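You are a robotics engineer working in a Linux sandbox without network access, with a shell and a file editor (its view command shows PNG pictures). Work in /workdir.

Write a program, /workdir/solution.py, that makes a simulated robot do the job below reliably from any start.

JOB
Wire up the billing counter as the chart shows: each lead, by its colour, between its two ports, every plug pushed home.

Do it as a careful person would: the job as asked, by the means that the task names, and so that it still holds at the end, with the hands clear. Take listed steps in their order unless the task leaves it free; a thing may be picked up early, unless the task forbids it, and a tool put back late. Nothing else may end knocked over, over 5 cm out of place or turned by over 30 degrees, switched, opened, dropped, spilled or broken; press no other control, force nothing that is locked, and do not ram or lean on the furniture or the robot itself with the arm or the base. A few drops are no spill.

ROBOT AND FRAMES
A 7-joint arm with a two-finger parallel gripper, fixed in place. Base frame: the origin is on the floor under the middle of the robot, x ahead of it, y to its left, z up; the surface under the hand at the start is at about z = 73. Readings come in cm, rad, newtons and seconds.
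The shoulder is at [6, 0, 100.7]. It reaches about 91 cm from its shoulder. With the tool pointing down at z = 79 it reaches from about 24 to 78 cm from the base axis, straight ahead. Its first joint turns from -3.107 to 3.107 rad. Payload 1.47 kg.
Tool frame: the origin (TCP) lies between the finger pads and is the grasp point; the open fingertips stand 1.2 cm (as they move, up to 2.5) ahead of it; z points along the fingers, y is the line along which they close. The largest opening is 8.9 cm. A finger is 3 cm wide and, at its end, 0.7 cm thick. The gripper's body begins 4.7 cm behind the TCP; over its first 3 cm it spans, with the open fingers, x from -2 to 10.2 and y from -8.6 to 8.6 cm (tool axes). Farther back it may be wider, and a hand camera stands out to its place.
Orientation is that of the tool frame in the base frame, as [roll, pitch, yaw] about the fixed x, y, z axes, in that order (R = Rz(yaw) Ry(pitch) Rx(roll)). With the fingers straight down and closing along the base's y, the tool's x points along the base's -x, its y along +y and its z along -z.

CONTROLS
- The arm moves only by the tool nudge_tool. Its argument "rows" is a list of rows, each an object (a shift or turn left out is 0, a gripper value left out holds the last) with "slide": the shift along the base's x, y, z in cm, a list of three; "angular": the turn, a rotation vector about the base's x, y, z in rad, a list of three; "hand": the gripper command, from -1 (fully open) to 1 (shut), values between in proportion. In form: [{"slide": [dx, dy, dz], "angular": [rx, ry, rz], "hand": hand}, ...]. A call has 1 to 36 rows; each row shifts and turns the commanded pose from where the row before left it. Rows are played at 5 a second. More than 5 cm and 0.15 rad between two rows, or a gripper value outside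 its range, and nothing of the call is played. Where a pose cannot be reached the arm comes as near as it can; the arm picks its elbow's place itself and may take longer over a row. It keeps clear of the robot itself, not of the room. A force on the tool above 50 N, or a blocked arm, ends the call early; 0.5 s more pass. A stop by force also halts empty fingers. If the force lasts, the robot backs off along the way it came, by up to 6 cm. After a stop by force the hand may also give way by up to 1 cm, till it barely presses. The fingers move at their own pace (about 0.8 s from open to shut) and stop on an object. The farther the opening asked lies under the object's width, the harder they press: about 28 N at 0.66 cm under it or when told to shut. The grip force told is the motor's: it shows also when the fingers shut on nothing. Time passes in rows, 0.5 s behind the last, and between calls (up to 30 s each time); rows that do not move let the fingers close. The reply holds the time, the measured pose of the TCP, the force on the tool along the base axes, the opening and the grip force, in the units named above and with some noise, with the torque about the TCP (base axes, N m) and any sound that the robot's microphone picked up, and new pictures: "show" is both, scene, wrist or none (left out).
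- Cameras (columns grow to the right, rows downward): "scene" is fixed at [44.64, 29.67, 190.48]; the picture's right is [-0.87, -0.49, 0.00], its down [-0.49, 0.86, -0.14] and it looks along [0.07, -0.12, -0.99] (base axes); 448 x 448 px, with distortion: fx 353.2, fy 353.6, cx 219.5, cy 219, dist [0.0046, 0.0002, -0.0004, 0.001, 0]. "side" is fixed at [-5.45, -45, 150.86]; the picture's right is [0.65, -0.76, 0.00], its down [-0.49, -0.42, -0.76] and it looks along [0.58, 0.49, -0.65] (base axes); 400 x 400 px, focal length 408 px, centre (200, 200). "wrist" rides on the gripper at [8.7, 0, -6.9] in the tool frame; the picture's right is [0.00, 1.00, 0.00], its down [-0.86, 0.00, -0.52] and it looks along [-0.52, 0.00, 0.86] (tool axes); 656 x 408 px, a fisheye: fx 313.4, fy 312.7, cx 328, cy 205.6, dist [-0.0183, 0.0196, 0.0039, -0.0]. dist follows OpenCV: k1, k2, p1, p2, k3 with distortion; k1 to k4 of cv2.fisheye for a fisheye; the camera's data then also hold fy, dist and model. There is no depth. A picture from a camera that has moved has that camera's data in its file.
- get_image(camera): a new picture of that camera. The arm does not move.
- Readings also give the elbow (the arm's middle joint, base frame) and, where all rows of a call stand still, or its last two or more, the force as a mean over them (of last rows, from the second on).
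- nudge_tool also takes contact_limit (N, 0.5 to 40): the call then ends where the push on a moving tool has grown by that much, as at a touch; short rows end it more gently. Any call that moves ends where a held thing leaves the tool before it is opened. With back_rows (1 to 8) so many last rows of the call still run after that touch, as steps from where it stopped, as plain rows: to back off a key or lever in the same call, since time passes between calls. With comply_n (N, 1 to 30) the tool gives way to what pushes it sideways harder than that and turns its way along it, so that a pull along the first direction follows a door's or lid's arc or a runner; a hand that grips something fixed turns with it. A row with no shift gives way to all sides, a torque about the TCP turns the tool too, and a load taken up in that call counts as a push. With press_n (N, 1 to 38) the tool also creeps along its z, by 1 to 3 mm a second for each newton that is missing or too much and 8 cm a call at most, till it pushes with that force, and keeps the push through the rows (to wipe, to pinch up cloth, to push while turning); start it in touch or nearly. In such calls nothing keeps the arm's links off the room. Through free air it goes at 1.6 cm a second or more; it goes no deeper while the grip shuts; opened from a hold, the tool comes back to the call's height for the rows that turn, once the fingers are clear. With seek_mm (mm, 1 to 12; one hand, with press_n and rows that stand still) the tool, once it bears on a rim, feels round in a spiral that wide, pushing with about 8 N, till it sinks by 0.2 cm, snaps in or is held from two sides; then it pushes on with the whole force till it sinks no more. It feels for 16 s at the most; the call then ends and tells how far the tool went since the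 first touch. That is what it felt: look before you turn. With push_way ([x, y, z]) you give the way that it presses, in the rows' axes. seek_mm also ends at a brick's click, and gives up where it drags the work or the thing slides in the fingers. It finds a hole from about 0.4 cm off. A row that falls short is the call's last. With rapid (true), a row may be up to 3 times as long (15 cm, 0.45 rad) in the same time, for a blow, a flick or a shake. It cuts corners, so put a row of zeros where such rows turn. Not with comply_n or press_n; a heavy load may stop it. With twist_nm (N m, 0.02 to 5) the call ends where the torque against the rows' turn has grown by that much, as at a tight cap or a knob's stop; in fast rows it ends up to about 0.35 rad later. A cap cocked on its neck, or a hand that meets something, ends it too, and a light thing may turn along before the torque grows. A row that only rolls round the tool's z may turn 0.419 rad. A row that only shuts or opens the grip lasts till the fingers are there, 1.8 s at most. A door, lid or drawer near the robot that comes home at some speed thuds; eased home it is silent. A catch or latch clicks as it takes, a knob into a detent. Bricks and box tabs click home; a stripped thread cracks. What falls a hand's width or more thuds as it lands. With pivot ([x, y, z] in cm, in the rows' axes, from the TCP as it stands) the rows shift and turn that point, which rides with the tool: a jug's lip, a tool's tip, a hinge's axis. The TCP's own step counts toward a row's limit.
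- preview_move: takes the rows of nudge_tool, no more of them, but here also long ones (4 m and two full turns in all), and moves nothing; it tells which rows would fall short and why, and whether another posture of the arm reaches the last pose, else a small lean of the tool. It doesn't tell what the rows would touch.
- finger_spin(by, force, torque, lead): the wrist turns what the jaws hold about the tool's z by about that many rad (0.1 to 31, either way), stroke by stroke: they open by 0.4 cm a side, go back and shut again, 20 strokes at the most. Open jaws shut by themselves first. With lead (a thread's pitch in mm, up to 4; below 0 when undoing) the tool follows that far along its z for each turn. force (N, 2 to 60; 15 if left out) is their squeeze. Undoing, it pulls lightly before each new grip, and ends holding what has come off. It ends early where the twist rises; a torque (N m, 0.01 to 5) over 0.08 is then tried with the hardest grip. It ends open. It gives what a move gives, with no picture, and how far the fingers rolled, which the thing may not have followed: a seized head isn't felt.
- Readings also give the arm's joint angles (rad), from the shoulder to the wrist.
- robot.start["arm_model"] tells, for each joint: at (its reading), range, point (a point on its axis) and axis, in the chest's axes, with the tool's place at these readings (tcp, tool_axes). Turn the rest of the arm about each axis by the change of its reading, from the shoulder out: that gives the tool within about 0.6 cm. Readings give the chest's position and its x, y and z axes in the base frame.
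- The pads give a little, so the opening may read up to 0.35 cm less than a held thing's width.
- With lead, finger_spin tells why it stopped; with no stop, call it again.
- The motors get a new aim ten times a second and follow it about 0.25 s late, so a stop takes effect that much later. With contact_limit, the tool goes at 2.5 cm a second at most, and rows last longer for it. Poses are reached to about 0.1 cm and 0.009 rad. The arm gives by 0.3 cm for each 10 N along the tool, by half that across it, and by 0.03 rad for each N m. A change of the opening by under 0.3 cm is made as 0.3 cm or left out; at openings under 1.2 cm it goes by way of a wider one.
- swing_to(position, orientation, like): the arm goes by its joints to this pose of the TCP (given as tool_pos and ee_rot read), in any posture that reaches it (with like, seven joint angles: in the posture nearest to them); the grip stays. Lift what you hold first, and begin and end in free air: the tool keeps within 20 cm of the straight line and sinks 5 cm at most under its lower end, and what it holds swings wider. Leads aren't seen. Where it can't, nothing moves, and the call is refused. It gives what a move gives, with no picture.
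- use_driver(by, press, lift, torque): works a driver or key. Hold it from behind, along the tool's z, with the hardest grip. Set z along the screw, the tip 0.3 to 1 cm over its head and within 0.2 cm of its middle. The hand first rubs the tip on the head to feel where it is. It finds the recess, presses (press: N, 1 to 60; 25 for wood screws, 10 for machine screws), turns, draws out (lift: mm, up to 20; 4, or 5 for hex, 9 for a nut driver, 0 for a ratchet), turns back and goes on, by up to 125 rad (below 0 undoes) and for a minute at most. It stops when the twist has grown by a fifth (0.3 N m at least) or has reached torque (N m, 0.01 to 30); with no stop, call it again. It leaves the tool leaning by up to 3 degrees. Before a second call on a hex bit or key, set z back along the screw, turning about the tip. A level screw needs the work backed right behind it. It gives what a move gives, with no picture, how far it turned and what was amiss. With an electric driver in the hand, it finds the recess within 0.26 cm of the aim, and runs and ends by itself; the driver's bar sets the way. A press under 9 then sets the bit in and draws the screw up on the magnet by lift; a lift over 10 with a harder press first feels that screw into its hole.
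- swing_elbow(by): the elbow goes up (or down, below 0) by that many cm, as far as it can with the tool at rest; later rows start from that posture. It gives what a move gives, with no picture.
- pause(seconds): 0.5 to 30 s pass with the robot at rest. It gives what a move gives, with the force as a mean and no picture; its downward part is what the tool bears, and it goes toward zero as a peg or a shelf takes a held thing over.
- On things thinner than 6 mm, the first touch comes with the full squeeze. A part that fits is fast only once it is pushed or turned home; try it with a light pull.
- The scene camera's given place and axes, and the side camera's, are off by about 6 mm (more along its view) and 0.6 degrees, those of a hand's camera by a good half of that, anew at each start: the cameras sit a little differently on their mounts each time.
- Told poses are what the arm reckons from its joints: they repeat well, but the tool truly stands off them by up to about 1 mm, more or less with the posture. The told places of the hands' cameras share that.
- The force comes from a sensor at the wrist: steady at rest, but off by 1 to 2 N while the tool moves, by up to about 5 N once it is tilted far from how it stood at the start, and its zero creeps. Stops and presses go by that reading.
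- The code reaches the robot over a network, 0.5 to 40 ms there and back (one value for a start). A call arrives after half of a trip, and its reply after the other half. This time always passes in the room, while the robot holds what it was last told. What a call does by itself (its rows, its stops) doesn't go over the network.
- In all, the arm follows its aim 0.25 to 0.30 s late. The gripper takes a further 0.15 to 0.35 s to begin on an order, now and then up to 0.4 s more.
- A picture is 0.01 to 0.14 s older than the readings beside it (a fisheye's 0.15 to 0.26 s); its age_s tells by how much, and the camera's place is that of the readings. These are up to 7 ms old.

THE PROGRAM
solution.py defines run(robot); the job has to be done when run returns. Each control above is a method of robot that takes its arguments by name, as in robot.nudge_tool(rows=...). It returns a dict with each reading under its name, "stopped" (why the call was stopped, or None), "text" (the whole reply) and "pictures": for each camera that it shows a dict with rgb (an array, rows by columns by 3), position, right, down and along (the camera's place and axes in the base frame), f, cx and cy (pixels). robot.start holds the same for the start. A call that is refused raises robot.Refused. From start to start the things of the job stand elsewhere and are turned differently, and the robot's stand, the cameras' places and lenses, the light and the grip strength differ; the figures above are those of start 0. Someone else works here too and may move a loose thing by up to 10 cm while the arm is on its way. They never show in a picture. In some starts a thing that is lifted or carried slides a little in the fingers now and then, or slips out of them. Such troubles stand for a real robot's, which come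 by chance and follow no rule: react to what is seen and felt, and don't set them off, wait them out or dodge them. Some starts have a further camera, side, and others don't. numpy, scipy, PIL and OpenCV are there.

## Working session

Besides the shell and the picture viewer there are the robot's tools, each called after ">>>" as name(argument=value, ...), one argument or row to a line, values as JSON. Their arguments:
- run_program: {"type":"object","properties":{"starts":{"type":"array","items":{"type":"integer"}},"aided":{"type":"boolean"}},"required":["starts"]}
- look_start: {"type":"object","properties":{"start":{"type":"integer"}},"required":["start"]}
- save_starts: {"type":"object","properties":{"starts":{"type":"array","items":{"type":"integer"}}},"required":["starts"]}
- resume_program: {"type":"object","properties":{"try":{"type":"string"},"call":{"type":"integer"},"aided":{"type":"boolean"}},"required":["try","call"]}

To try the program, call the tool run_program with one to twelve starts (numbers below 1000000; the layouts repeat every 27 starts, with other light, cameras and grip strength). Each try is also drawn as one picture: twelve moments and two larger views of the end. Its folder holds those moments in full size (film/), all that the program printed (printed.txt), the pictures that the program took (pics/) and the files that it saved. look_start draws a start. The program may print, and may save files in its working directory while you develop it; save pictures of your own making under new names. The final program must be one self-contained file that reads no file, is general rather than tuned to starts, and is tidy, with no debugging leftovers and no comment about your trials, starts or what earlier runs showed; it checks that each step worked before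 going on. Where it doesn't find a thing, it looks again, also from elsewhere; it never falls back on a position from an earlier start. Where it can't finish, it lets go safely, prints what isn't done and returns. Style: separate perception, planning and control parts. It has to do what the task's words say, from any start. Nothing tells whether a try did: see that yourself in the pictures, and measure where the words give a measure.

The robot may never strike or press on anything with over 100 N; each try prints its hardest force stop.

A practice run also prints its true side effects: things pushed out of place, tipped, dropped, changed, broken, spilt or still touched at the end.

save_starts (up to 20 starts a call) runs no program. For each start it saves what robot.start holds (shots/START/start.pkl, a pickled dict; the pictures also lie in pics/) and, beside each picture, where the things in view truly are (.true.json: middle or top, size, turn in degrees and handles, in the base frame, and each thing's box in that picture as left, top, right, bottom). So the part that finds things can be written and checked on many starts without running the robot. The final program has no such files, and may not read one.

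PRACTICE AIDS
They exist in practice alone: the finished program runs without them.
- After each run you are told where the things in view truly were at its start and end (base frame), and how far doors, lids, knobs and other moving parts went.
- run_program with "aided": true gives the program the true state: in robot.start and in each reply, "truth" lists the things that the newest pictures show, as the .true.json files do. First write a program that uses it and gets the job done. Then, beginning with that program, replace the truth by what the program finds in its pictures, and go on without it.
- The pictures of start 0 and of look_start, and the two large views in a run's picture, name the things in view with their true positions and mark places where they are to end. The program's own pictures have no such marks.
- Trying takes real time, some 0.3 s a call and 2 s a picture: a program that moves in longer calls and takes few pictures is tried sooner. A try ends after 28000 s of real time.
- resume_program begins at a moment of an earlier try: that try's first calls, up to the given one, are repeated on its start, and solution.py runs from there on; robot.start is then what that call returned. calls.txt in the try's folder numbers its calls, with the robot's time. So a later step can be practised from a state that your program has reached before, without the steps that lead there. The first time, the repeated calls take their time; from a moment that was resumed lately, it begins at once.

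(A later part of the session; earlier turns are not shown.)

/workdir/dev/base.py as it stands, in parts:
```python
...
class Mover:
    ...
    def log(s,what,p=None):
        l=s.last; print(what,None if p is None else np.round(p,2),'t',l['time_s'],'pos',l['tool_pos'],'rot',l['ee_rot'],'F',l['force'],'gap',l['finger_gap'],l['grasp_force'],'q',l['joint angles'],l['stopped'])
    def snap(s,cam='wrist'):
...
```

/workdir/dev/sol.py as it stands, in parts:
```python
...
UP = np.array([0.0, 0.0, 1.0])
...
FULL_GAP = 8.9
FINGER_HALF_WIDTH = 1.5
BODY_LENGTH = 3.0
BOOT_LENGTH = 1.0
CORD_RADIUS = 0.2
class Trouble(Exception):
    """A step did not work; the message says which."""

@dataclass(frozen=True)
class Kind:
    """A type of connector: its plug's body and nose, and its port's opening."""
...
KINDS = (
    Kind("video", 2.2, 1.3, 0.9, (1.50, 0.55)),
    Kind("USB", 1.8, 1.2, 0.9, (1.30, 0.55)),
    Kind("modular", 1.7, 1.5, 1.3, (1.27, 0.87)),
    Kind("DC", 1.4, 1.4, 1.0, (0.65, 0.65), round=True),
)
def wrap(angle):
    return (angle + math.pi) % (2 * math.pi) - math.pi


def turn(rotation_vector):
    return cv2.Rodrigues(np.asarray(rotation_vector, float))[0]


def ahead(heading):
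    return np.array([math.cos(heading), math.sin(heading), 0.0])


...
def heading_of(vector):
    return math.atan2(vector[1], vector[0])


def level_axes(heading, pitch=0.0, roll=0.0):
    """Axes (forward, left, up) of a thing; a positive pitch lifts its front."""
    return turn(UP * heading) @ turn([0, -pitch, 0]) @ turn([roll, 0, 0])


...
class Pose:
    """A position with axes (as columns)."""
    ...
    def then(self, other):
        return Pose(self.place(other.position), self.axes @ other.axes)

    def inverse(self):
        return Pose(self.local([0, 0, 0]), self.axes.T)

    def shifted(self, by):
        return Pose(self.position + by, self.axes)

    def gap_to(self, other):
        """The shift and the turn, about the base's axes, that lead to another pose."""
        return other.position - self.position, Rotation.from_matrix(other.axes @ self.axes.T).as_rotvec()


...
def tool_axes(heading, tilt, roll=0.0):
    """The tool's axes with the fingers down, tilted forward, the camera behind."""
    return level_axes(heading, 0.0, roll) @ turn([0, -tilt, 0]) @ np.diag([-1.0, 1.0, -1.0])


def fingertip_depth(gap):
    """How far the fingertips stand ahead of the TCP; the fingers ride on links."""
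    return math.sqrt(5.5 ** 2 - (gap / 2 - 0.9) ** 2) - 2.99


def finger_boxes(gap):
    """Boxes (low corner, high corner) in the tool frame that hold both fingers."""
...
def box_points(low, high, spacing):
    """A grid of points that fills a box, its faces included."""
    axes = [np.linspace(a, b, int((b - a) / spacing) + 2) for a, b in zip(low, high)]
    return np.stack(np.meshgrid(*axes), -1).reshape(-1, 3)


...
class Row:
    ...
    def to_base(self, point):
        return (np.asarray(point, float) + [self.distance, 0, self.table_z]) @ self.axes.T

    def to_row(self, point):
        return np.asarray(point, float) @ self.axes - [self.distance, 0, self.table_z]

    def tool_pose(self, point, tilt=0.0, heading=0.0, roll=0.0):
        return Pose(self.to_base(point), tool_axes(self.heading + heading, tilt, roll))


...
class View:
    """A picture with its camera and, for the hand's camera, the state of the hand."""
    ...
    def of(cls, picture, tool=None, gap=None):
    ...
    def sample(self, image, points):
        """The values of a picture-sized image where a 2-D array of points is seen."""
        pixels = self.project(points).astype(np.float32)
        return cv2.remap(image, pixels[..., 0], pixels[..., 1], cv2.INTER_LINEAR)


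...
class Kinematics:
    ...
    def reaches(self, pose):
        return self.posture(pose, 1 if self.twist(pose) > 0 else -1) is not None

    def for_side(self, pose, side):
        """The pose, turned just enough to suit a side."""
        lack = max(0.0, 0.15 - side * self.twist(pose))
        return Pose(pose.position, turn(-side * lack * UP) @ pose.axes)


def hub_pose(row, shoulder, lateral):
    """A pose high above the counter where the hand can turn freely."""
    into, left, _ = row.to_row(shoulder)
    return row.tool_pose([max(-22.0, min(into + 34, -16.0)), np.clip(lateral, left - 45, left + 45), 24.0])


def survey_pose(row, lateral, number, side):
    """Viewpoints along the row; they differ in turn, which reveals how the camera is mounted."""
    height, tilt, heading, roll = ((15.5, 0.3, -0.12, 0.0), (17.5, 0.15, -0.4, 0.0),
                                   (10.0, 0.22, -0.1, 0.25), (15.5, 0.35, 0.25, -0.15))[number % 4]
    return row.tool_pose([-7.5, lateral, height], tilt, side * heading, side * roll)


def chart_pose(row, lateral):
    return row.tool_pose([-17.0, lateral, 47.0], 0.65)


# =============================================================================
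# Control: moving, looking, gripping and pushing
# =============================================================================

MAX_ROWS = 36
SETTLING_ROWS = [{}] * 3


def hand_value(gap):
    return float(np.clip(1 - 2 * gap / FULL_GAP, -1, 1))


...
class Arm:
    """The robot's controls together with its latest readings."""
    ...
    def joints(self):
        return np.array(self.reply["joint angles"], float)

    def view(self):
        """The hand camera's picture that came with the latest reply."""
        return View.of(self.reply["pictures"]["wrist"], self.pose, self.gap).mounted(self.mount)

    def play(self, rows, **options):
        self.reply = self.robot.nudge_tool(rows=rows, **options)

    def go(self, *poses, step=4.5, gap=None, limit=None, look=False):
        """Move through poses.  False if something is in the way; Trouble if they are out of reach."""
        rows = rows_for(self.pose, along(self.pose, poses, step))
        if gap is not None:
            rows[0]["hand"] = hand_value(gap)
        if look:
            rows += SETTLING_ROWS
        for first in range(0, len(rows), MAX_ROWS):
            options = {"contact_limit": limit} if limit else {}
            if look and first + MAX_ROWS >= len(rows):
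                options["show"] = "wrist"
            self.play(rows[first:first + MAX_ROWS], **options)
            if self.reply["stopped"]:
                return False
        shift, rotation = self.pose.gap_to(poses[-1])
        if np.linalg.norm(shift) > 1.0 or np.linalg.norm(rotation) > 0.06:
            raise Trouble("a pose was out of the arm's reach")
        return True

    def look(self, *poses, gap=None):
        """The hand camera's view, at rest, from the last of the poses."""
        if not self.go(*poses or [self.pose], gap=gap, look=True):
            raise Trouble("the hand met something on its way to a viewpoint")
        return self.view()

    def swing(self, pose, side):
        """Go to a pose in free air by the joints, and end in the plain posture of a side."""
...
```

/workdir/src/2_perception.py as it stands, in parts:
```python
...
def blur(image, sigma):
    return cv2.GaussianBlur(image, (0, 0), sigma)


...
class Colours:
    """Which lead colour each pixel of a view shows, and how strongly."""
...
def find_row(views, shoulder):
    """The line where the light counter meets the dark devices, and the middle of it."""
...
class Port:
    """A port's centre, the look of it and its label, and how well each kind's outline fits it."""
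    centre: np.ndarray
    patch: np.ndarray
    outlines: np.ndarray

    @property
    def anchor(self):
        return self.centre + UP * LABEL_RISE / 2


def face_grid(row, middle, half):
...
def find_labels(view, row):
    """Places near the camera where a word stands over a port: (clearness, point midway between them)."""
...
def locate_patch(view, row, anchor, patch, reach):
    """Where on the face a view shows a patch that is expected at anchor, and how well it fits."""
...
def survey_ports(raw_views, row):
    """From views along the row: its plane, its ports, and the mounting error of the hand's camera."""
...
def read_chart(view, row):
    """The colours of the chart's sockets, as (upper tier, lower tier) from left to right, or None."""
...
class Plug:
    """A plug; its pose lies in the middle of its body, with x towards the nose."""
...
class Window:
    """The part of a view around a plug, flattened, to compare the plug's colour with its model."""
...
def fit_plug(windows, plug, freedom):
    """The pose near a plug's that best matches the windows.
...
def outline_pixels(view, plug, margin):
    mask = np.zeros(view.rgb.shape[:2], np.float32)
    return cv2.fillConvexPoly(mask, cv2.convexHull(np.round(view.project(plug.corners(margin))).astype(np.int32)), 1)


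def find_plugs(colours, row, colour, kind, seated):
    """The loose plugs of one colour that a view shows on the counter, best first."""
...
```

```bash
cd /workdir; python3 - <<'E'
p='src/1_geometry.py'; s=open(p).read()
s=s.replace('''@dataclass(frozen=True)
class Row:''','''def hand_points(gap):
    """Points in the tool frame that outline the fingers, the gripper's body, its camera and the wrist."""
    boxes = [*finger_boxes(gap), ([-2.0, -6.4, -7.7], [2.0, 6.4, -4.7]), ([2.0, -2.5, -8.5], [10.2, 2.5, -4.7])]
    rings = [radius * ahead(angle) - UP * back for angle in np.arange(16) * math.pi / 8
             for radius, back in ((3.75, 7.7), (3.75, 11.0), (4.5, 14.0), (4.5, 20.0))]
    return np.vstack([box_points(low, high, 1.0) for low, high in boxes] + rings)


@dataclass(frozen=True)
class Row:''')
open(p,'w').write(s)

p='src/2_perception.py'; s=open(p).read()
s+='''

def trace_cord(colours, plug, table_z, length=13.0):
    """Level poses along the cord that leaves a lying plug, with x towards the plug."""
    cover, step = colours.cover(plug.colour), 0.5
    point, heading = plug.pose.place([-BODY_LENGTH / 2 - BOOT_LENGTH, 0, 0]), plug.heading
    poses = []
    while len(poses) * step < length:
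        point[2] = max(point[2] - 0.04, table_z + CORD_RADIUS)
        headings = heading + np.linspace(-0.5, 0.5, 21)
        rays = point - np.array([ahead(each) for each in headings])[:, None] * np.linspace(0.3, 1.5, 7)[:, None]
        support = blur(colours.view.sample(cover, rays).mean(1), 1.5).ravel()
        if support.max() < 0.3:
            break
        heading = headings[support.argmax()]
        point = point - step * ahead(heading)
        poses.append(Pose(point.copy(), level_axes(heading)))
    return poses


class Clutter:
    """What a view shows lying on the counter, apart from one plug."""

    def __init__(self, colours, plug):
        self.view = colours.view
        taken = np.float32(colours.index >= 0) * (1 - outline_pixels(self.view, plug, 0.12))
        self.freedom = colours.open * (1 - taken) + (1 - colours.open) * 0.9

    def share(self, points):
        """The part of the points that is taken; those that can't be seen count a little."""
        return 1 - float(self.view.sample(self.freedom, points[None]).mean())


def fit_held(colours, plug):
    """Where a plug sits between the fingers, which leave it free to slide and to pitch."""
    window = Window(colours, plug, gripped=True)
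    return fit_plug([window], plug, (0.2, 0.05, 0.1, 0, 0.05, 0))


def fit_seated(colours, plug):
    """How far out of its port a plug stands, and how well the view agrees that it is there."""
    found = fit_plug([Window(colours, plug)], plug, (0.5, 0.1, 0.03, 0, 0, 0))
    return -plug.pose.local(found.pose.position)[0], found.fit
'''
open(p,'w').write(s)

p='src/3_planning.py'; s=open(p).read()
s+='''

# --- sockets and their order -------------------------------------------------------

@dataclass(eq=False)
class Socket:
    """A port that the chart gives a colour, with the plug as it is to sit in it."""
    port: Port
    home: Plug
    lateral: float
    height: float
    upper: bool
    partner: "Socket" = None
    seated: bool = False

    @property
    def colour(self):
        return self.home.colour

    def plug_pose(self, out):
        """The pose of a plug that is lined up with the port and stands some way out of it."""
        return self.home.pose.shifted(-out * self.home.pose.axes[:, 0])

    def __str__(self):
        return f"the {self.colour} plug of the {'upper' if self.upper else 'lower'} row"


def match_chart(row, ports, chart):
    """The sockets that the chart asks for, in working order, or None if the ports don't match it."""
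    ports = sorted(ports, key=lambda port: -row.to_row(port.centre)[1])
    heights = np.array([row.to_row(port.centre)[2] for port in ports])
    upper = heights > (heights.min() + heights.max()) / 2
    if [upper.sum(), (~upper).sum()] != [len(tier) for tier in chart]:
        return None
    tiers = {True: iter(chart[0]), False: iter(chart[1])}
    colours = [next(tiers[bool(high)]) for high in upper]
    sockets = []
    for colour in dict.fromkeys(colours):
        ends = [index for index, each in enumerate(colours) if each == colour]
        kind = KINDS[np.prod([ports[index].outlines for index in ends], 0).argmax()]
        first, second = (Socket(ports[index], Plug(colour, kind, Pose(
            ports[index].centre - BODY_LENGTH / 2 * ahead(row.heading), row.axes)),
            *row.to_row(ports[index].centre)[1:], bool(upper[index])) for index in ends)
        first.partner, second.partner = second, first
        sockets += [first, second]
    return sorted(sockets, key=working_order)


def working_order(socket):
    """Lower ports come first, then the upper ones from the outside in, so no cord hangs before an empty port."""
    if not socket.upper:
        return 0, -socket.lateral
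    return (1, -socket.lateral) if socket.partner.lateral > socket.lateral else (2, socket.lateral)


# --- grasps and carrying -------------------------------------------------------------

TILTS = (0.25, 0.34, 0.43, 0.52)
TWIST_EXCESS = 0.4
CORRIDOR = -9.0
STANDOFF = 2.7
HOVER = 6.0


@dataclass(frozen=True, eq=False)
class Grasp:
    """Where and how wide to grip.  Only a direct grasp is fit to push the plug into its port."""
    tool: Pose
    opening: float
    width: float
    direct: bool
    cost: float
    footprint: np.ndarray
    side: int = 0


def grasp_at(spot, table_z, tilt, width, spare, direct, cost):
    """A grasp with the middle of the fingertips over a spot, along its x, and just clear of the counter."""
    heading = heading_of(spot.axes[:, 0])
    axes = tool_axes(heading, tilt)
    tip = np.array([*spot.position[:2], table_z + min(0.15, width / 6) + FINGER_HALF_WIDTH * math.sin(tilt)])
    strip = box_points([-1.7, width / 2 + 0.25, 0.2], [1.7, (width + spare) / 2 + 0.75, 0.2], 0.15)
    strips = np.vstack([strip * [1, sign, 1] + [0, 0, rise] for sign in (1, -1) for rise in (0.0, 0.8)])
    footprint = Pose(np.array([*tip[:2], table_z]), level_axes(heading)).place(strips)
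    return Grasp(Pose(tip - axes[:, 2] * fingertip_depth(width), axes), width + spare, width, direct, cost, footprint)


def possible_grasps(plug, cord, table_z):
    """Grasps on a lying plug's body, from behind or from the front, and on its cord."""
    level = Pose(plug.pose.position, level_axes(plug.heading))
    flat = abs(plug.pose.axes[2, 2]) > 0.7 or plug.kind.round
    width = plug.kind.width if flat else plug.kind.height
    for spare, narrow in ((1.6, 0.0), (0.9, 0.6)):
        for back, tilt in itertools.product((0.6, 1.0, 1.4), TILTS):
            spot = level.shifted(-(back - (tilt - TILTS[0])) * level.axes[:, 0])
            yield grasp_at(spot, table_z, tilt, width, spare, flat, narrow + back + 3 * tilt)
        for back, tilt, flip in itertools.product((-1.8, -0.9, 0.0, 0.9, 2.0), (0.0, 0.25, 0.5), (0.0, math.pi)):
            spot = Pose(level.place([-back, 0, 0]), level_axes(plug.heading + flip))
            yield grasp_at(spot, table_z, tilt, width, spare, False, 6 + narrow + abs(back) + abs(tilt - 0.2) + flip)
    for index, spot in list(enumerate(cord))[4::2]:
        for tilt in (0.0, 0.15):
            yield grasp_at(spot, table_z, tilt, 2 * CORD_RADIUS, 1.2, False, 11 + 0.15 * index + tilt)


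class Planner:
    """Chooses grasps and ways that the arm can reach and that keep the hand off the devices."""

    def __init__(self, model, row, sockets):
        self.model, self.row, self.sockets = model, row, sockets

    def seated_plugs(self):
        return [socket.home for socket in self.sockets if socket.seated]

    def clearance(self, tool, gap, rise=0.0):
        """How far the hand stays from the devices and the seated plugs, also on a way up by rise."""
        hand = tool.place(hand_points(gap))
        room = -self.row.to_row(hand)[:, 0].max()
        for plug in self.seated_plugs():
            local = plug.pose.local(hand)
            local[:, 2] -= np.clip(local[:, 2], -rise, 0)
            beyond = np.abs(local + [BOOT_LENGTH / 2, 0, 0]) - np.array(
                [BODY_LENGTH + BOOT_LENGTH, plug.kind.width, plug.kind.height]) / 2
            room = min(room, beyond.max(1).min())
        return room

    def excess(self, tool, side):
        """How far a pose's twist lies beyond the range of a side."""
        twist = side * self.model.twist(tool)
        return max(0.0, 0.1 - twist) if twist > -2.6 else 0.0

    def side_for(self, *tools):
        """The side that suits all the poses best, or 0 if none does or one is out of reach."""
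        side = min((1, -1), key=lambda side: max(self.excess(tool, side) for tool in tools))
        suits = all(self.excess(tool, side) < TWIST_EXCESS and self.model.reaches(tool) for tool in tools)
        return side if suits else 0

    def choose_grasp(self, plug, socket, cord, clutter, direct=True):
        """The cheapest grasp on a lying plug that is free and within reach, or None."""
        grasps = []
        for grasp in possible_grasps(plug, cord, self.row.table_z):
            share = clutter.share(grasp.footprint)
            grasps.append(replace(grasp, cost=grasp.cost + 20 * (share > 0.015) + 100 * share))
        grasps += [replace(grasp, direct=False, cost=grasp.cost + 4.5) for grasp in grasps if grasp.direct]
        for grasp in sorted(grasps, key=lambda grasp: grasp.cost):
            if (grasp.direct and not direct) or self.clearance(grasp.tool, grasp.opening, 15.0) < 0.35:
                continue
            tools = [grasp.tool, grasp.tool.shifted(UP * HOVER)]
            if grasp.direct:
                tools.append(socket.plug_pose(-0.3).then(plug.pose.inverse()).then(grasp.tool))
            side = self.side_for(*tools)
            if side:
                return replace(grasp, side=side)
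        return None

    def can_push(self, socket, held):
        """Whether a plug that is held like this can be pushed all the way home."""
        tool = socket.plug_pose(0.0).then(held.inverse())
        return self.clearance(tool, socket.home.kind.width) > 0.15 and self.model.reaches(tool)

    def carrying_height(self, socket):
        return 1.5 + max(each.height for each in self.sockets if each.seated or each is socket)

    def carrying_way(self, start, goal, height):
        """Poses that take a plug up, along the row at a distance from it, and to its goal."""
        def over(pose, into, level):
            place = self.row.to_row(pose.position)
            return Pose(self.row.to_base([min(place[0], into), place[1], level]), pose.axes)

        lifted = max(self.row.to_row(start.position)[2], 2.5)
        return [over(start, 0.0, lifted), over(start, CORRIDOR, height), over(goal, CORRIDOR, height), goal]

    def free_spot(self, plug, socket, grasp, clutter):
        """The tool's pose for putting a plug down where it lies clear and faces the row, or None."""
        here, partner = self.row.to_row(plug.pose.position), socket.partner
        laterals = [each.lateral for each in self.sockets]
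        pad = box_points([-4.5, -3.0, 0.0], [3.5, 3.0, 0.0], 0.3)
        spots = []
        for into, left in itertools.product(np.arange(-22, -9, 1.5), np.arange(min(laterals), max(laterals), 1.5)):
            shift = math.hypot(into - here[0], left - here[1])
            if shift < 25 and not (partner.seated and math.hypot(into, left - partner.lateral) > 32):
                point = self.row.to_base([into, left, here[2]])
                share = clutter.share(Pose(point - UP * (here[2] - 0.3), self.row.axes).place(pad))
                spots.append((200 * share + 0.2 * shift + 0.1 * abs(left - socket.lateral), point))
        for part in (1.0, 0.7, 0.4, 0.0):
            for _, point in sorted(spots, key=lambda spot: spot[0])[:25]:
                wanted = self.row.heading + np.clip(wrap(heading_of(point - self.model.shoulder) - self.row.heading), -0.5, 0.5)
                axes = turn(UP * part * wrap(wanted - plug.heading)) @ plug.pose.axes
                tool = Pose(point, axes).then(plug.pose.inverse()).then(grasp.tool)
                if (self.excess(tool, grasp.side) < TWIST_EXCESS and self.clearance(tool, grasp.opening, 15.0) > 1.0
                        and self.model.reaches(tool)):
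                    return tool
        return None
'''
open(p,'w').write(s)

p='src/4_control.py'; s=open(p).read()
s=s.replace('''SETTLING_ROWS = [{}] * 3
''','''SETTLING_ROWS = [{}] * 3
GIVE_PER_NEWTON = 0.035
''')
s=s.replace('''    def view(self):''','''    @property
    def side(self):
        return 1 if self.joints[6] < 0 else -1

    def view(self):''')
s=s.replace('''    def play(self, rows, **options):
        self.reply = self.robot.nudge_tool(rows=rows, **options)
''','''    def play(self, rows, **options):
        self.reply = self.robot.nudge_tool(rows=rows, **options)
        dbg("   play", len(rows), options, self.state())  # DBG

    def state(self):  # DBG
        return f"t{self.reply['time_s']} p{self.pose.position} q{self.joints} F{self.force} g{self.gap} {self.reply['stopped'] or ''} {self.reply['text'].split('chest axes')[1].split(chr(10))[1:] or ''}"  # DBG
''')
s=s.replace('''        if self.reply["stopped"]:
            raise Trouble("the arm met something while it swung round")
''','''        dbg("   swing", side, self.state())  # DBG
        if self.reply["stopped"]:
            raise Trouble("the arm met something while it swung round")

    def settle(self, pose):
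        """Work off what is left between the tool and a pose nearby."""
        for _ in range(3):
            shift, rotation = self.pose.gap_to(pose)
            if np.linalg.norm(shift) < 0.045 and np.linalg.norm(rotation) < 0.012:
                return
            self.play([{"slide": (0.8 * shift).tolist(), "angular": (0.8 * rotation).tolist()}, {}])

    def set_gap(self, gap):
        self.play([{"hand": hand_value(gap)}])

    def press(self, way, force, seek=None):
        """Push along a way, if need be feeling round for the opening.  True if a snap was heard."""
        options = {"seek_mm": seek} if seek else {}
        self.play([{}] * 8, press_n=force, push_way=way.tolist(), **options)
        return "heard: snap" in self.reply["text"]

    def unload(self, rest):
        """Give way until the force on the tool is back at its value in free air."""
        for _ in range(4):
            load = self.force - rest
            if np.linalg.norm(load) < 3.0:
                return
            self.play([{"slide": (load * GIVE_PER_NEWTON * [1, 1, 0.7]).tolist()}, {}, {}])
''')
open(p,'w').write(s)
E
cat > src/5_job.py <<'E'


# =============================================================================
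# The job
# =============================================================================

PUSHES = (24.0, 31.0, 38.0)
ROUNDS = 4
TRIES = 5


class Job:
    """Surveys the counter, then takes each plug to its port and checks it."""

    def __init__(self, robot):
        self.robot, self.arm = robot, Arm(robot)
        self.row = self.planner = None
        self.sockets, self.last_seen = [], {}

    # --- getting about ---------------------------------------------------------

    def lateral_of(self, point):
        return self.row.to_row(point)[1]

    def rise(self):
        """Leave the counter and the devices for the height at which the hand travels."""
        here = self.arm.pose
        hub = hub_pose(self.row, self.arm.model.shoulder, self.lateral_of(here.position))
        lift = np.clip(self.row.table_z + 15 - here.position[2], 0, 9)
        if not self.arm.go(here.shifted(UP * lift - 0.25 * lift * ahead(self.row.heading)),
                           Pose(hub.position, here.axes)):
            raise Trouble("the hand met something on its way up")

    def to_hub(self, lateral, side):
        self.rise()
        self.arm.swing(hub_pose(self.row, self.arm.model.shoulder, lateral), side)

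    # --- the survey --------------------------------------------------------------

    def locate_row(self):
        """Find the row of devices, if need be by turning to look elsewhere."""
        views = [self.arm.view(), View.of(self.robot.start["pictures"]["scene"])]
        shoulder = self.arm.model.shoulder
        for bearing in (0.4, -0.4, 1.0, -1.0, None):
            found = find_row(views, shoulder)
            if found:
                return found[0]
            if bearing is not None:
                self.arm.swing(Pose(shoulder + 32 * ahead(bearing) + 10 * UP, tool_axes(bearing, 0.0)), self.arm.side)
                views.append(self.arm.look())
        raise Trouble("the row of devices was not found")

    def walk_along(self, side, first, beyond):
        """Close views of the fronts, from near the arm's middle to past the last label on one side."""
        centre = self.lateral_of(self.arm.model.shoulder)
        self.to_hub(centre + 18 * side, side)
        views, outermost = [], first + 14
        for number in range(12):
            distance = first + 7 * number
            poses = (survey_pose(self.row, centre + side * distance, each, side) for each in (number, 3))
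            pose = next(filter(self.arm.model.reaches, poses), None)
            if pose is None or distance > outermost + beyond:
                break
            views.append(self.arm.look(pose, gap=FULL_GAP))
            labels = [side * (self.lateral_of(anchor) - centre) for _, anchor in find_labels(views[-1], self.row)]
            outermost = max([outermost] + labels)
        return views

    def look_at_chart(self, middle):
        for offset in (0, 8, -8, 16, -16):
            pose = chart_pose(self.row, middle + offset)
            self.to_hub(middle + offset, self.arm.side)
            chart = read_chart(self.arm.look(self.arm.model.for_side(pose, self.arm.side)), self.row)
            if chart:
                return chart
        raise Trouble("the chart could not be read")

    def survey(self):
        """Find the ports and give each its colour from the chart."""
        self.row, views = self.locate_row(), []
        for first, beyond in ((3.5, 9.0), (0.0, 16.0), (5.5, 23.0)):
            self.arm.mount = np.zeros(6)
            for side in (self.arm.side, -self.arm.side):
                views += self.walk_along(side, first, beyond)
            try:
                self.row, ports, self.arm.mount = survey_ports(views, self.row)
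            except Trouble:
                continue
            laterals = [self.lateral_of(port.centre) for port in ports]
            self.sockets = match_chart(self.row, ports, self.look_at_chart((min(laterals) + max(laterals)) / 2)) or []
            dbg("survey", self.row, self.arm.mount, len(views), len(ports), [(s.colour, s.home.kind.name) for s in self.sockets])  # DBG
            if self.sockets:
                self.planner = Planner(self.arm.model, self.row, self.sockets)
                return
        raise Trouble("the ports that were found do not match the chart")

    # --- finding and taking a plug -------------------------------------------------

    def loose_plugs(self, colours, socket):
        return find_plugs(colours, self.row, socket.colour, socket.home.kind, self.planner.seated_plugs())

    def search(self, socket):
        """The loose plugs for a socket, with the view from above that shows them."""
        side = 1 if self.arm.model.twist(Pose(socket.port.centre, tool_axes(self.row.heading, 0))) > 0 else -1
        start = self.last_seen.get(socket.colour, (socket.lateral + socket.partner.lateral) / 2)
        wanted, best = 2 - socket.partner.seated, ([], None)
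        for number, offset in enumerate((0, 6, -12, 18, -24, 30, -36)):
            self.to_hub(start + offset, side)
            colours = Colours(self.arm.look(gap=FULL_GAP))
            plugs = self.loose_plugs(colours, socket)[:wanted]
            best = max(best, (plugs, colours), key=lambda found: len(found[0]))
            if len(best[0]) == wanted or (best[0] and number >= 2):
                self.last_seen[socket.colour] = np.mean([self.lateral_of(plug.pose.position) for plug in best[0]])
                return best
        raise Trouble(f"no loose {socket.colour} plug was found")

    def plan_grasp(self, plug, socket, colours, direct):
        cord = trace_cord(colours, plug, self.row.table_z)
        grasp = self.planner.choose_grasp(plug, socket, cord, Clutter(colours, plug), direct)
        dbg("  plug", self.row.to_row(plug.pose.position), round(wrap(plug.heading - self.row.heading), 2), round(plug.fit, 2), "cord", len(cord), grasp and (grasp.direct, round(grasp.cost, 1), grasp.width, grasp.opening, grasp.side, round(math.acos(-grasp.tool.axes[2, 2]), 2)))  # DBG
        return grasp

    def pick_plug(self, plugs, socket, colours, direct):
        """The plug that is easiest to take, and its grasp; of two alike, the one that leaves the lead uncrossed."""
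        outward = np.sign(socket.lateral - socket.partner.lateral)
        plugs = sorted(plugs, key=lambda plug: -outward * self.lateral_of(plug.pose.position))
        options = [(grasp.cost + 8 * rank, plug, grasp) for rank, plug in enumerate(plugs)
                   for grasp in [self.plan_grasp(plug, socket, colours, direct)] if grasp]
        if not options:
            raise Trouble(f"no {socket.colour} plug can be reached")
        return min(options, key=lambda option: option[0])[1:]

    def hover(self, plug, grasp, socket, direct):
        """Go over a plug and look at it closely, until it lies where it was expected."""
        for _ in range(3):
            if grasp.side != self.arm.side:
                self.to_hub(self.lateral_of(plug.pose.position), grasp.side)
            above = grasp.tool.shifted(UP * HOVER)
            way = self.planner.way_down(self.arm.pose, above, grasp.side)
            colours = Colours(self.arm.look(*way, gap=max(grasp.opening, 3.5)))
            expected, planned = plug.pose.position, grasp
            plug = min(self.loose_plugs(colours, socket), default=None,
                       key=lambda each: np.linalg.norm(each.pose.position - expected))
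            grasp = plug and self.plan_grasp(plug, socket, colours, direct)
            if not grasp:
                break
            shift, rotation = planned.tool.gap_to(grasp.tool)
            if grasp.side == self.arm.side and np.linalg.norm(shift) < 2.5 and np.linalg.norm(rotation) < 0.4:
                return plug, grasp
        raise Trouble(f"the {socket.colour} plug was not where it had been seen")

    def grip(self, grasp):
        """Lower the fingers round a plug or its cord and shut them."""
        self.arm.go(grasp.tool.shifted(UP * 2.5), gap=grasp.opening, limit=12)
        self.arm.go(grasp.tool, step=0.6, limit=6)
        short = self.arm.pose.position[2] - grasp.tool.position[2]
        if short > 0.45:
            raise Trouble("the fingers came down on something")
        self.arm.settle(grasp.tool.shifted(UP * (short + 0.08 if self.arm.reply["stopped"] else 0.0)))
        self.arm.set_gap(0.0)
        if abs(self.arm.gap - grasp.width) > (0.14 if grasp.direct else 0.7) or self.arm.gap < 0.12:
            raise Trouble("the fingers did not close on the plug as planned")

    def carry(self, held, goal, height):
        """Take what the fingers hold, whose pose in the tool frame is given, to a goal."""
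        width = self.arm.gap
        way = self.planner.carrying_way(self.arm.pose.then(held), goal, height)
        arrived = self.arm.go(*[pose.then(held.inverse()) for pose in way], step=2.0, limit=12)
        if self.arm.gap < width - 0.25:
            raise Trouble("the plug slipped out of the fingers")
        if not arrived:
            raise Trouble("the lead caught on something")

    def lay_aside(self, plug, grasp, socket, clutter):
        """Move a plug that can't be used as it lies to a better place."""
        tool = self.planner.free_spot(plug, socket, grasp, clutter)
        if tool is None:
            raise Trouble("there was no room to put a plug down")
        self.grip(grasp)
        held = self.arm.pose.inverse().then(plug.pose)
        self.carry(held, tool.shifted(UP * 1.5).then(held), 2.5)
        self.arm.go(tool.shifted(UP * 0.1), step=0.5, limit=5)
        self.arm.set_gap(grasp.opening)
        self.last_seen[socket.colour] = self.lateral_of(tool.position)

    # --- plugging in -------------------------------------------------------------------

    def line_up(self, socket, held):
        """Look at the held plug and its port: the plug's pose in the tool frame, and the port's offset."""
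        before = socket.plug_pose(socket.home.kind.nose + STANDOFF)
        view = self.arm.look(before.then(held.inverse()))
        plug = fit_held(Colours(view), replace(socket.home, pose=self.arm.pose.then(held)))
        anchor, fit = locate_patch(view, self.row, socket.port.anchor, socket.port.patch, 0.5)
        seen = self.arm.pose.inverse().then(plug.pose)
        dbg("  held", held.local(seen.position), round(math.asin(held.local(seen.place([1, 0, 0]))[2] - held.local(seen.position)[2]), 3), round(plug.fit, 2), "port", (anchor - socket.port.anchor) @ self.row.axes, round(fit, 2))  # DBG
        if plug.fit < 0.4:
            raise Trouble("the plug was not seen between the fingers")
        return seen, (anchor - socket.port.anchor if fit > 0.5 else np.zeros(3))

    def standing_out(self, socket, held):
        out = -socket.home.pose.local(self.arm.pose.place(held.position))
        dbg("  out", out, self.arm.force, self.arm.reply["stopped"])  # DBG
        return out[0]

    def push_home(self, socket, held):
        """Push a plug whose nose is in its port, harder and harder.  True once it is home."""
        for force in PUSHES:
            if self.arm.press(ahead(self.row.heading), force) or self.standing_out(socket, held) < -0.1:
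                return True
        return self.standing_out(socket, held) < 0.1

    def insert(self, socket, held):
        """Bring the held plug's nose into its port and push it home."""
        nose, forward = socket.home.kind.nose, ahead(self.row.heading)
        for seek in (3, 5, 7):
            held, offset = self.line_up(socket, held)
            if not self.planner.can_push(socket, held):
                break
            entry = socket.plug_pose(nose + 0.3).shifted(offset).then(held.inverse())
            self.arm.go(entry, step=1.0)
            self.arm.settle(entry)
            rest = self.arm.force
            home = self.arm.press(forward, 10.0)
            if not home and self.standing_out(socket, held) > nose - 0.3:
                home = self.arm.press(forward, 14.0, seek)
            if not home and self.standing_out(socket, held) < nose - 0.25:
                home = self.push_home(socket, held)
            self.standing_out(socket, held)  # DBG
            self.arm.unload(rest)
            if home:
                return
            self.arm.go(self.arm.pose.shifted(-forward * (nose + 0.5)), step=0.5)
        raise Trouble(f"{socket} did not go in")

    def inspect(self, socket):
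        """Look at a port from close by.  True if its plug sits in it, pushed home."""
        tool = inspection_pose(socket, self.row)
        out, fit = fit_seated(Colours(self.arm.look(tool)), socket.home)
        dbg("  seated", round(out, 2), round(fit, 2))  # DBG
        return fit > 0.5 and out < 0.3

    def connect(self, socket, direct):
        """One try: take a loose plug and either plug it in or lay it ready for the next try."""
        plugs, overview = self.search(socket)
        plug, grasp = self.pick_plug(plugs, socket, overview, direct)
        plug, grasp = self.hover(plug, grasp, socket, direct)
        if not grasp.direct:
            self.lay_aside(plug, grasp, socket, Clutter(overview, plug))
            return
        self.grip(grasp)
        held = centred(self.arm.pose.inverse().then(plug.pose))
        self.carry(held, socket.plug_pose(socket.home.kind.nose + STANDOFF), self.planner.carrying_height(socket))
        self.insert(socket, held)
        self.arm.set_gap(grasp.width + 1.0)
        self.arm.go(self.arm.pose.shifted(-2.5 * self.arm.pose.axes[:, 2]), step=1.0)
        socket.seated = self.inspect(socket)

    def let_go(self):
        """Put down whatever the fingers hold, and open them."""
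        if self.arm.reply["grasp_force"] > 5 and self.arm.gap > 0.12:
            here = self.arm.pose
            into, left, height = self.row.to_row(here.position)
            back = Pose(self.row.to_base([min(into, -12.0), left, height]), here.axes)
            self.arm.go(back, limit=10)
            self.arm.go(self.arm.pose.shifted(-UP * (height - 3.0)), step=1.0, limit=5)
        self.arm.set_gap(max(self.arm.gap + 1.2, 2.0))

    def wire(self):
        for _ in range(ROUNDS):
            for socket in self.sockets:
                for number in range(TRIES):
                    if socket.seated:
                        break
                    dbg("socket", socket, round(socket.lateral, 1), number, self.arm.reply["time_s"])  # DBG
                    try:
                        self.connect(socket, direct=number != 2)
                    except Trouble as trouble:
                        print(f"Trying again for {socket}: {trouble}.")
                        dbg("TROUBLE", trouble)  # DBG
                        self.let_go()
            break  # DBG


def run(robot):
    job = Job(robot)
    try:
        job.survey()
        job.wire()
        job.rise()
    except (Trouble, robot.Refused) as trouble:
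        print(f"Stopped: {trouble}.")
    missing = [str(socket) for socket in job.sockets if not socket.seated]
    print("Not done: " + ", ".join(missing) if missing else "All plugs are home.")
E
python3 - <<'E'
p='/workdir/src/3_planning.py'; s=open(p).read()
s=s.replace('''def chart_pose(row, lateral):
    return row.tool_pose([-17.0, lateral, 47.0], 0.65)
''','''def chart_pose(row, lateral):
    return row.tool_pose([-17.0, lateral, 45.0], 0.65)


def inspection_pose(socket, row):
    return row.tool_pose([-5.0, socket.lateral, socket.height + 7.0], 0.35)
''')
s=s.replace('''class Planner:''','''def centred(held):
    """A plug's pose in the tool frame once the pads have squared it up between them."""
    forward = held.axes[:, 0] * [1, 0, 1]
    forward /= np.linalg.norm(forward)
    left = np.array([0.0, 1.0, 0.0])
    return Pose(held.position * [1, 0, 1], np.column_stack([forward, left, np.cross(forward, left)]))


class Planner:''')
s=s.replace('''    def can_push(self''','''    def way_down(self, start, goal, side):
        """Poses that turn the hand the way its side allows, above the cords, and then lower it to a goal."""
        if np.linalg.norm(goal.position - start.position) < 4.0:
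            return [goal]
        place = self.row.to_row(goal.position)
        top = Pose(self.row.to_base([min(place[0], -10.0), place[1], max(place[2], 17.0)]), goal.axes)
        first, last = (side * ((side * self.model.twist(pose) + 1.0) % (2 * math.pi) - 1.0) for pose in (start, top))
        lift = UP * max(0.0, top.position[2] - start.position[2])
        if abs(last - first) < 1.5:
            return [start.shifted(lift), top, goal]
        half = Pose(start.position + lift, turn(UP * (first - last) / 2) @ start.axes)
        return [start.shifted(lift), half, top, goal]

    def can_push(self''')
open(p,'w').write(s)
E
cat > dev/dbg.py <<'E'


np.set_printoptions(precision=2,suppress=True,linewidth=250)
def dbg(*a):
    with open('log.txt','a') as f: print(*a,file=f)
E
cat > dev/build.sh <<'E'
#!/bin/bash
# build.sh [final | tails...]
cd /workdir; cat src/[1-9]*.py dev/dbg.py > dev/sol.py
if [ "$1" = final ]; then cat src/[1-9]*.py | grep -v '# DBG$' | cat -s > /tmp/_s.py; cat src/[1-9]*.py | grep -v '# DBG$' > solution.py; exit; fi
cp dev/sol.py solution.py
for f in "$@"; do cat $f >> solution.py; done
E
bash dev/build.sh; python3 -c "import sys; sys.path.insert(0,'dev'); import sol"; python3 -m pyflakes dev/sol.py 2>&1 | head
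```

```text
python3.13: No module named pyflakes
```

>>> run_program(
  starts=[0],
)

```text
start 0: the program ran to its end; ended at 1858 s after 746 calls; force stops 0; side effects: none; picture: runs/013_start0/film.png
truly, at the start (base frame, cm): yellow lead middle [34.6, 40.2, 73.4]; yellow plug middle [46.5, 48.9, 73.7], turned -66.0 degrees; yellow plug middle [48.0, 42.4, 73.8], turned -64.0 degrees; blue lead middle [42.4, 34.3, 73.3]; blue plug middle [56.4, 34.1, 73.6], turned -100.0 degrees; blue plug middle [54.6, 27.2, 73.6], turned -106.0 degrees; purple lead middle [36.5, 10.2, 73.4]; purple plug middle [49.9, 14.8, 73.6], turned -86.0 degrees; purple plug middle [50.2, 7.5, 73.6], turned -85.0 degrees; green lead middle [42.5, 4.1, 73.3]; green plug middle [56.6, 1.9, 73.7], turned -114.0 degrees; green plug middle [53.7, -4.7, 73.7], turned -114.0 degrees; red lead middle [35.6, -16.5, 73.3]; red plug middle [46.8, -8.0, 73.7], turned -68.0 degrees; red plug middle [49.6, -14.7, 73.7], turned -68.0 degrees; orange lead middle [34.1, -26.5, 73.3]
truly, at the end (base frame, cm): yellow lead middle [50.4, 26.5, 76.9]; yellow plug middle [60.1, 15.2, 83.4], turned -90.0 degrees; yellow plug middle [60.1, 39.4, 77.0], turned -88.0 degrees; blue lead middle [43.2, 19.9, 73.5]; blue plug middle [49.0, 37.3, 73.6], turned -18.0 degrees; blue plug middle [56.3, 18.1, 73.6], turned -54.0 degrees; purple lead middle [37.4, 18.4, 73.3]; purple plug middle [50.4, 28.6, 73.6], turned -71.0 degrees; purple plug middle [50.7, 12.5, 73.6], turned -86.0 degrees; green lead middle [46.9, -5.7, 74.8]; green plug middle [60.1, -3.2, 77.0], turned -90.0 degrees; green plug middle [60.1, -11.5, 77.0], turned -91.0 degrees; red lead middle [49.9, -12.9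, 76.9]; red plug middle [59.9, 2.6, 83.3], turned -89.0 degrees; red plug middle [60.0, -29.4, 77.0], turned -92.0 degrees; orange lead middle [48.0, -6.0, 74.4]
w: the fingers did not close on the plug as planned.
Trying again for the blue plug of the lower row: the blue plug of the lower row did not go in.
Trying again for the blue plug of the lower row: the blue plug of the lower row did not go in.
Trying again for the purple plug of the lower row: the purple plug of the lower row did not go in.
Trying again for the purple plug of the lower row: the fingers did not close on the plug as planned.
Trying again for the purple plug of the lower row: the purple plug of the lower row did not go in.
Trying again for the purple plug of the lower row: the purple plug of the lower row did not go in.
Trying again for the orange plug of the lower row: the orange plug of the lower row did not go in.
Trying again for the orange plug of the lower row: the orange plug was not where it had been seen.
Trying again for the orange plug of the lower row: the orange plug was not where it had been seen.
Trying again for the blue plug of the upper row: the blue plug of the upper row did not go in.
Trying again for the blue plug of the upper row: the blue plug of the upper row did not go in.
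Trying again for the blue plug of the upper row: the blue plug of the upper row did not go in.
Trying again for the blue plug of the upper row: the blue plug of the upper row did not go in.
Trying again for the yellow plug of the upper row: a pose was out of the arm's reach.
Trying again for the yellow plug of the upper row: the yellow plug of the upper row did not go in.
Trying again for the purple plug of the upper row: the purple plug of the upper row did not go in.
Trying again for the purple plug of the upper row: the purple plug of the upper row did not go in.
Trying again for the purple plug of the upper row: the purple plug of the upper row did not go in.
Trying again for the purple plug of the upper row: the purple plug of the upper row did not go in.
Trying again for the red plug of the upper row: the red plug of the upper row did not go in.
Trying again for the orange plug of the upper row: the orange plug of the upper row did not go in.
Trying again for the orange plug of the upper row: the orange plug of the upper row did not go in.
Trying again for the orange plug of the upper row: the fingers did not close on the plug as planned.
Not done: the blue plug of the lower row, the purple plug of the lower row, the orange plug of the lower row, the blue plug of the upper row, the purple plug of the upper row, the orange plug of the upper row
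```

```bash
cd /workdir; grep -v "^   " runs/013_start0/log.txt | cut -c1-200 | head -130
```

```text
survey Row(heading=np.float64(0.001885209974060249), distance=61.37814298063493, table_z=73.0) [-0.13 -0.09  0.39 -0.   -0.    0.01] 14 12 [('blue', 'video'), ('yellow', 'modular'), ('purple', 'USB'),
socket the blue plug of the lower row 49.4 0 54.9
  plug [-5.   33.97  0.65] -0.18 0.87 cord 26 (np.True_, 1.4, 2.2, 3.8000000000000003, 1, 0.25)
  plug [-6.83 27.03  0.65] -0.28 0.87 cord 26 (np.True_, 1.4, 2.2, 3.8000000000000003, 1, 0.25)
  plug [-5.   33.98  0.65] -0.18 0.92 cord 13 (np.True_, 1.4, 2.2, 3.8000000000000003, 1, 0.25)
  held [-0.96 -0.1   0.6 ] -0.121 0.78 port [-0.   -0.01 -0.03] 0.87
TROUBLE the blue plug of the lower row did not go in
socket the blue plug of the lower row 49.4 1 96.9
  plug [-10.38  49.84   0.65] 0.26 0.84 cord 26 (np.True_, 1.4, 2.2, 3.8000000000000003, 1, 0.25)
  plug [-6.79 27.1   0.65] -0.4 0.87 cord 26 (np.True_, 1.4, 2.2, 3.8000000000000003, 1, 0.25)
  plug [-10.3   49.67   0.65] 0.38 0.86 cord 14 (np.True_, 1.4, 2.2, 3.8000000000000003, 1, 0.25)
TROUBLE the fingers did not close on the plug as planned
socket the blue plug of the lower row 49.4 2 117.5
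  plug [-11.05  49.49   0.65] 0.54 0.89 cord 26 (False, 6.0, 2.2, 3.8000000000000003, 1, 0.25)
  plug [-6.83 27.05  0.65] -0.41 0.86 cord 26 (False, 5.8, 2.2, 3.8000000000000003, 1, 0.25)
  plug [-10.94  49.51   0.65] 0.53 0.92 cord 12 (False, 6.0, 2.2, 3.8000000000000003, 1, 0.25)
socket the blue plug of the lower row 49.4 3 143.7
  plug [-11.51  37.71   0.65] 0.38 0.86 cord 26 (np.True_, 1.4, 2.2, 3.8000000000000003, 1, 0.25)
  plug [-6.96 27.07  0.65] -0.15 0.84 cord 26 (np.True_, 1.4, 2.2, 3.8000000000000003, 1, 0.25)
  plug [-11.5   37.73   0.65] 0.4 0.92 cord 13 (np.True_, 1.4, 2.2, 3.8000000000000003, 1, 0.25)
  held [-0.93 -0.12  0.61] -0.125 0.78 port [ 0.   -0.01 -0.02] 0.86
TROUBLE the blue plug of the lower row did not go in
socket the blue plug of the lower row 49.4 4 175.1
  plug [-10.65  50.08   0.65] 0.2 0.84 cord 26 (np.True_, 1.4, 2.2, 3.8000000000000003, 1, 0.25)
  plug [-6.91 27.21  0.65] -0.39 0.86 cord 26 (np.True_, 1.4, 2.2, 3.8000000000000003, 1, 0.25)
  plug [-10.59  49.94   0.65] 0.28 0.87 cord 14 (np.True_, 1.4, 2.2, 3.8000000000000003, 1, 0.25)
  held [-0.58 -0.14  0.53] -0.21 0.76 port [-0.   -0.01 -0.03] 0.9
TROUBLE the blue plug of the lower row did not go in
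socket the yellow plug of the lower row 39.4 0 205.2
  plug [-15.97  48.58   0.75] -2.87 0.83 cord 0 (False, 5.8, 1.7, 3.3, -1, 0.25)
  plug [-14.22  42.93   0.75] 0.19 0.87 cord 26 (np.True_, 1.4, 1.7, 3.3, 1, 0.25)
  plug [-14.27  42.97   0.75] 0.19 0.81 cord 11 (np.True_, 1.4, 1.7, 3.3, 1, 0.25)
  plug [-14.22  42.89   0.75] 0.18 0.91 cord 13 (np.True_, 1.4, 1.7, 3.3, 1, 0.25)
  held [-0.32 -0.13  0.13] -0.042 0.79 port [-0.   -0.04 -0.03] 0.86
  out [ 1.07  0.04 -0.03] [-10.6  -4.4   5.3] None
  out [ 0.65  0.21 -0.3 ] [-1.1  0.3  0. ] stopped in row 8: it sank and bears again, or is held from two sides; the commanded pose is now the measured one
  out [ 0.42  0.17 -0.29] [-23.9  -8.    8.5] None
  seated -0.08 0.88
socket the purple plug of the lower row 29.4 0 270.3
  plug [-11.55  14.56   0.6 ] 0.06 0.85 cord 26 (np.True_, 1.4, 1.8, 3.4000000000000004, 1, 0.25)
  plug [-11.23   7.29   0.6 ] 0.07 0.82 cord 26 (False, 7.5, 1.8, 2.7, 1, 0.25)
  plug [-11.52  14.6    0.6 ] 0.07 0.91 cord 13 (np.True_, 1.4, 1.8, 3.4000000000000004, 1, 0.25)
  held [-0.47 -0.09  0.22] 0.005 0.84 port [ 0.    0.   -0.01] 0.88
  out [ 1.38 -0.04  0.13] [-9.9 -0.3 -1.3] None
  out [ 1.15  0.04 -0.07] [-7.8  2.8 -2.1] None
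  out [ 1.15  0.04 -0.07] [-7.8  2.8 -2.1] None
  held [-0.05 -0.    0.06] 0.008 0.86 port [ 0. -0.  0.] 0.86
TROUBLE the purple plug of the lower row did not go in
socket the purple plug of the lower row 29.4 1 332.7
  plug [-10.34  29.54   0.6 ] 0.13 0.83 cord 26 (np.True_, 3.5, 1.8, 3.4000000000000004, 1, 0.52)
  plug [-10.98   7.65   0.6 ] -0.61 0.85 cord 26 (np.True_, 1.4, 1.8, 3.4000000000000004, 1, 0.25)
  plug [-10.07  29.18   0.6 ] 0.04 0.8 cord 11 (np.True_, 25.0, 1.8, 3.4000000000000004, 1, 0.52)
TROUBLE the fingers did not close on the plug as planned
socket the purple plug of the lower row 29.4 2 353.0
  plug [-10.49  29.22   0.6 ] 0.1 0.86 cord 26 (False, 6.2, 1.8, 3.4000000000000004, 1, 0.25)
  plug [-11.     7.64   0.6 ] -0.62 0.84 cord 26 (False, 5.9, 1.8, 3.4000000000000004, 1, 0.25)
  plug [-10.48  29.05   0.6 ] 0.07 0.81 cord 12 (False, 6.6, 1.8, 3.4000000000000004, 1, 0.25)
socket the purple plug of the lower row 29.4 3 376.9
  plug [-10.   24.1   0.6] 0.23 0.85 cord 26 (np.True_, 1.4, 1.8, 3.4000000000000004, 1, 0.25)
  plug [-11.01   7.6    0.6 ] -0.62 0.86 cord 26 (np.True_, 1.5, 1.8, 3.4000000000000004, 1, 0.25)
  plug [-10.    24.14   0.6 ] 0.25 0.91 cord 13 (np.True_, 1.4, 1.8, 3.4000000000000004, 1, 0.25)
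  held [-0.34 -0.08  0.2 ] -0.052 0.86 port [-0.    0.02  0.  ] 0.9
  out [ 1.02  0.03 -0.05] [-9.8 -1.2  5.9] None
  out [ 0.83  0.01 -0.51] [-1.8  0.7  0.2] stopped in row 8: it sank and bears again, or is held from two sides; the commanded pose is now the measured one
  out [ 0.83  0.01 -0.51] [-1.8  0.7  0.2] stopped in row 8: it sank and bears again, or is held from two sides; the commanded pose is now the measured one
  held [-0.1  -0.03  0.08] -0.011 0.86 port [-0.    0.01  0.03] 0.9
  out [ 1.15 -0.02 -0.1 ] [-10.1  -0.7   6.9] None
  out [ 0.98  0.02 -0.41] [-10.7   7.1  -0.2] None
  out [ 0.98  0.02 -0.41] [-10.7   7.1  -0.2] None
  held [-0.03  0.02  0.02] -0.006 0.85 port [0.   0.01 0.  ] 0.89
  out [ 1.17 -0.06 -0.1 ] [-10.2  -1.4   7.6] None
  out [ 0.94  0.17 -0.53] [-2.   0.1  0. ] stopped in row 8: it sank and bears again, or is held from two sides; the commanded pose is now the measured one
  out [ 0.94  0.17 -0.53] [-2.   0.1  0. ] stopped in row 8: it sank and bears again, or is held from two sides; the commanded pose is now the measured one
TROUBLE the purple plug of the lower row did not go in
socket the purple plug of the lower row 29.4 4 482.9
  plug [-10.39  29.7    0.6 ] 0.15 0.89 cord 26 (np.True_, 1.4, 1.8, 3.4000000000000004, 1, 0.25)
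  plug [-10.94   7.66   0.6 ] -0.66 0.84 cord 26 (np.True_, 1.4, 1.8, 3.4000000000000004, 1, 0.25)
  plug [-10.33  29.5    0.6 ] 0.14 0.85 cord 13 (np.True_, 1.4, 1.8, 3.4000000000000004, 1, 0.25)
  held [-0.79 -0.06  0.74] 0.047 0.85 port [0.   0.01 0.  ] 0.91
TROUBLE the purple plug of the lower row did not go in
socket the green plug of the lower row -3.4 0 514.3
  plug [-5.    1.79  0.75] -0.41 0.84 cord 26 (np.True_, 1.4, 1.7, 3.3, 1, 0.25)
  plug [-7.91 -4.81  0.75] -0.4 0.84 cord 26 (np.True_, 1.4, 1.7, 3.3, 1, 0.25)
  plug [-5.05  1.82  0.75] -0.41 0.92 cord 13 (np.True_, 1.4, 1.7, 3.3, 1, 0.25)
  held [ 0.14 -0.09 -0.06] 0.032 0.83 port [ 0.   -0.    0.02] 0.8
  out [ 0.53 -0.04 -0.03] [-8.6  0.8  3.7] None
  out [ 0.53 -0.04 -0.03] [-8.6  0.8  3.7] None
  out [-0.14 -0.03  0.01] [-23.9   0.4  10.5] None
  seated -0.0 0.89
socket the green plug of the lower row -11.7 0 570.8
  plug [-7.69 -5.14  0.75] 0.03 0.85 cord 26 (np.True_, 2.2, 1.7, 2.6, -1, 0.25)
  plug [-7.64 -5.11  0.75] 0.05 0.93 cord 13 (np.True_, 1.4, 1.7, 3.3, -1, 0.25)
  held [ 0.08 -0.09  0.  ] 0.023 0.84 port [-0.    0.01  0.01] 0.8
  out [ 0.68 -0.05 -0.01] [-9.8  0.6  4.2] None
  out [ 0.68 -0.05 -0.01] [-9.8  0.6  4.2] None
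  out [ 0.08 -0.05  0.03] [-23.    2.5   9.9] None
  seated 0.1 0.91
socket the orange plug of the lower row -17.7 0 618.6
  plug [-13.54 -28.81   0.6 ] 0.11 0.86 cord 26 (np.True_, 1.4, 1.8, 3.4000000000000004, -1, 0.25)
  plug [-14.3  -21.66   0.6 ] 0.11 0.86 cord 26 (np.True_, 1.4, 1.8, 3.4000000000000004, -1, 0.25)
  plug [-13.48 -28.79   0.6 ] 0.1 0.92 cord 13 (np.True_, 1.4, 1.8, 3.4000000000000004, -1, 0.25)
  held [-0.48 -0.11  0.31] -0.052 0.82 port [ 0.   -0.01  0.02] 0.87
  out [1.13 0.04 0.  ] [-9.8  1.   2.3] None
  out [1.04 0.13 0.  ] [-9.6  2.9  3.4] None
  out [1.04 0.13 0.  ] [-9.6  2.9  3.4] None
  held [-0.04  0.03  0.02] 0.034 0.82 port [0.   0.02 0.01] 0.79
TROUBLE the orange plug of the lower row did not go in
socket the orange plug of the lower row -17.7 1 679.5
  plug [-12.42 -20.82   0.6 ] -0.0 0.88 cord 26 (False, 14.2, 0.4, 1.6, -1, 0.0)
  plug [-10.82 -17.76   0.6 ] 0.3 0.87 cord 26 (False, 7.8, 1.8, 3.4000000000000004, -1, 0.25)
  plug [-12.34 -20.89   0.6 ] -0.03 0.89 cord 26 (False, 14.0, 0.4, 1.6, -1, 0.0)
socket the orange plug of the lower row -17.7 2 701.6
  plug [-11.97 -21.4    0.6 ] -0.02 0.87 cord 26 (False, 14.2, 0.4, 1.6, -1, 0.0)
  plug [-10.95 -18.01   0.6 ] 0.5 0.87 cord 26 (False, 7.1, 1.8, 3.4000000000000004, -1, 0.25)
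  plug [-11.91 -21.41   0.6 ] -0.02 0.87 cord 26 (False, 13.4, 0.4, 1.6, -1, 0.0)
socket the orange plug of the lower row -17.7 3 722.8
  plug [-11.82 -21.29   0.6 ] -0.2 0.72 cord 26 (False, 12.7, 0.4, 1.6, -1, 0.0)
  plug [ -9.81 -19.1    0.6 ] 0.43 0.67 cord 26 (False, 7.8, 1.8, 3.4000000000000004, -1, 0.25)
TROUBLE the orange plug was not where it had been seen
socket the orange plug of the lower row -17.7 4 733.3
  plug [-11.82 -21.34   0.6 ] -0.2 0.72 cord 26 (False, 13.3, 0.4, 1.6, -1, 0.0)
  plug [ -9.8  -19.15   0.6 ] 0.43 0.66 cord 26 (False, 7.8, 1.8, 3.4000000000000004, -1, 0.25)
TROUBLE the orange plug was not where it had been seen
socket the red plug of the lower row -29.7 0 743.3
  plug [-11.73 -14.1    0.7 ] 0.34 0.85 cord 26 (np.True_, 1.4, 1.4, 3.0, -1, 0.25)
  plug [-14.63  -8.25   0.7 ] 0.39 0.92 cord 2 (False, 8.7, 1.4, 2.3, -1, 0.25)
  plug [-11.76 -14.08   0.7 ] 0.35 0.91 cord 13 (np.True_, 1.4, 1.4, 3.0, -1, 0.25)
  held [-0.26 -0.11  0.1 ] 0.023 0.81 port [-0.    0.01  0.01] 0.93
  out [ 1.22  0.01 -0.04] [-11.    2.5   4.5] None
  out [ 0.36 -0.05 -0.27] [-0.9  0.3  0. ] stopped in row 8: it sank and bears again, or is held from two sides; the commanded pose is now the measured one
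```

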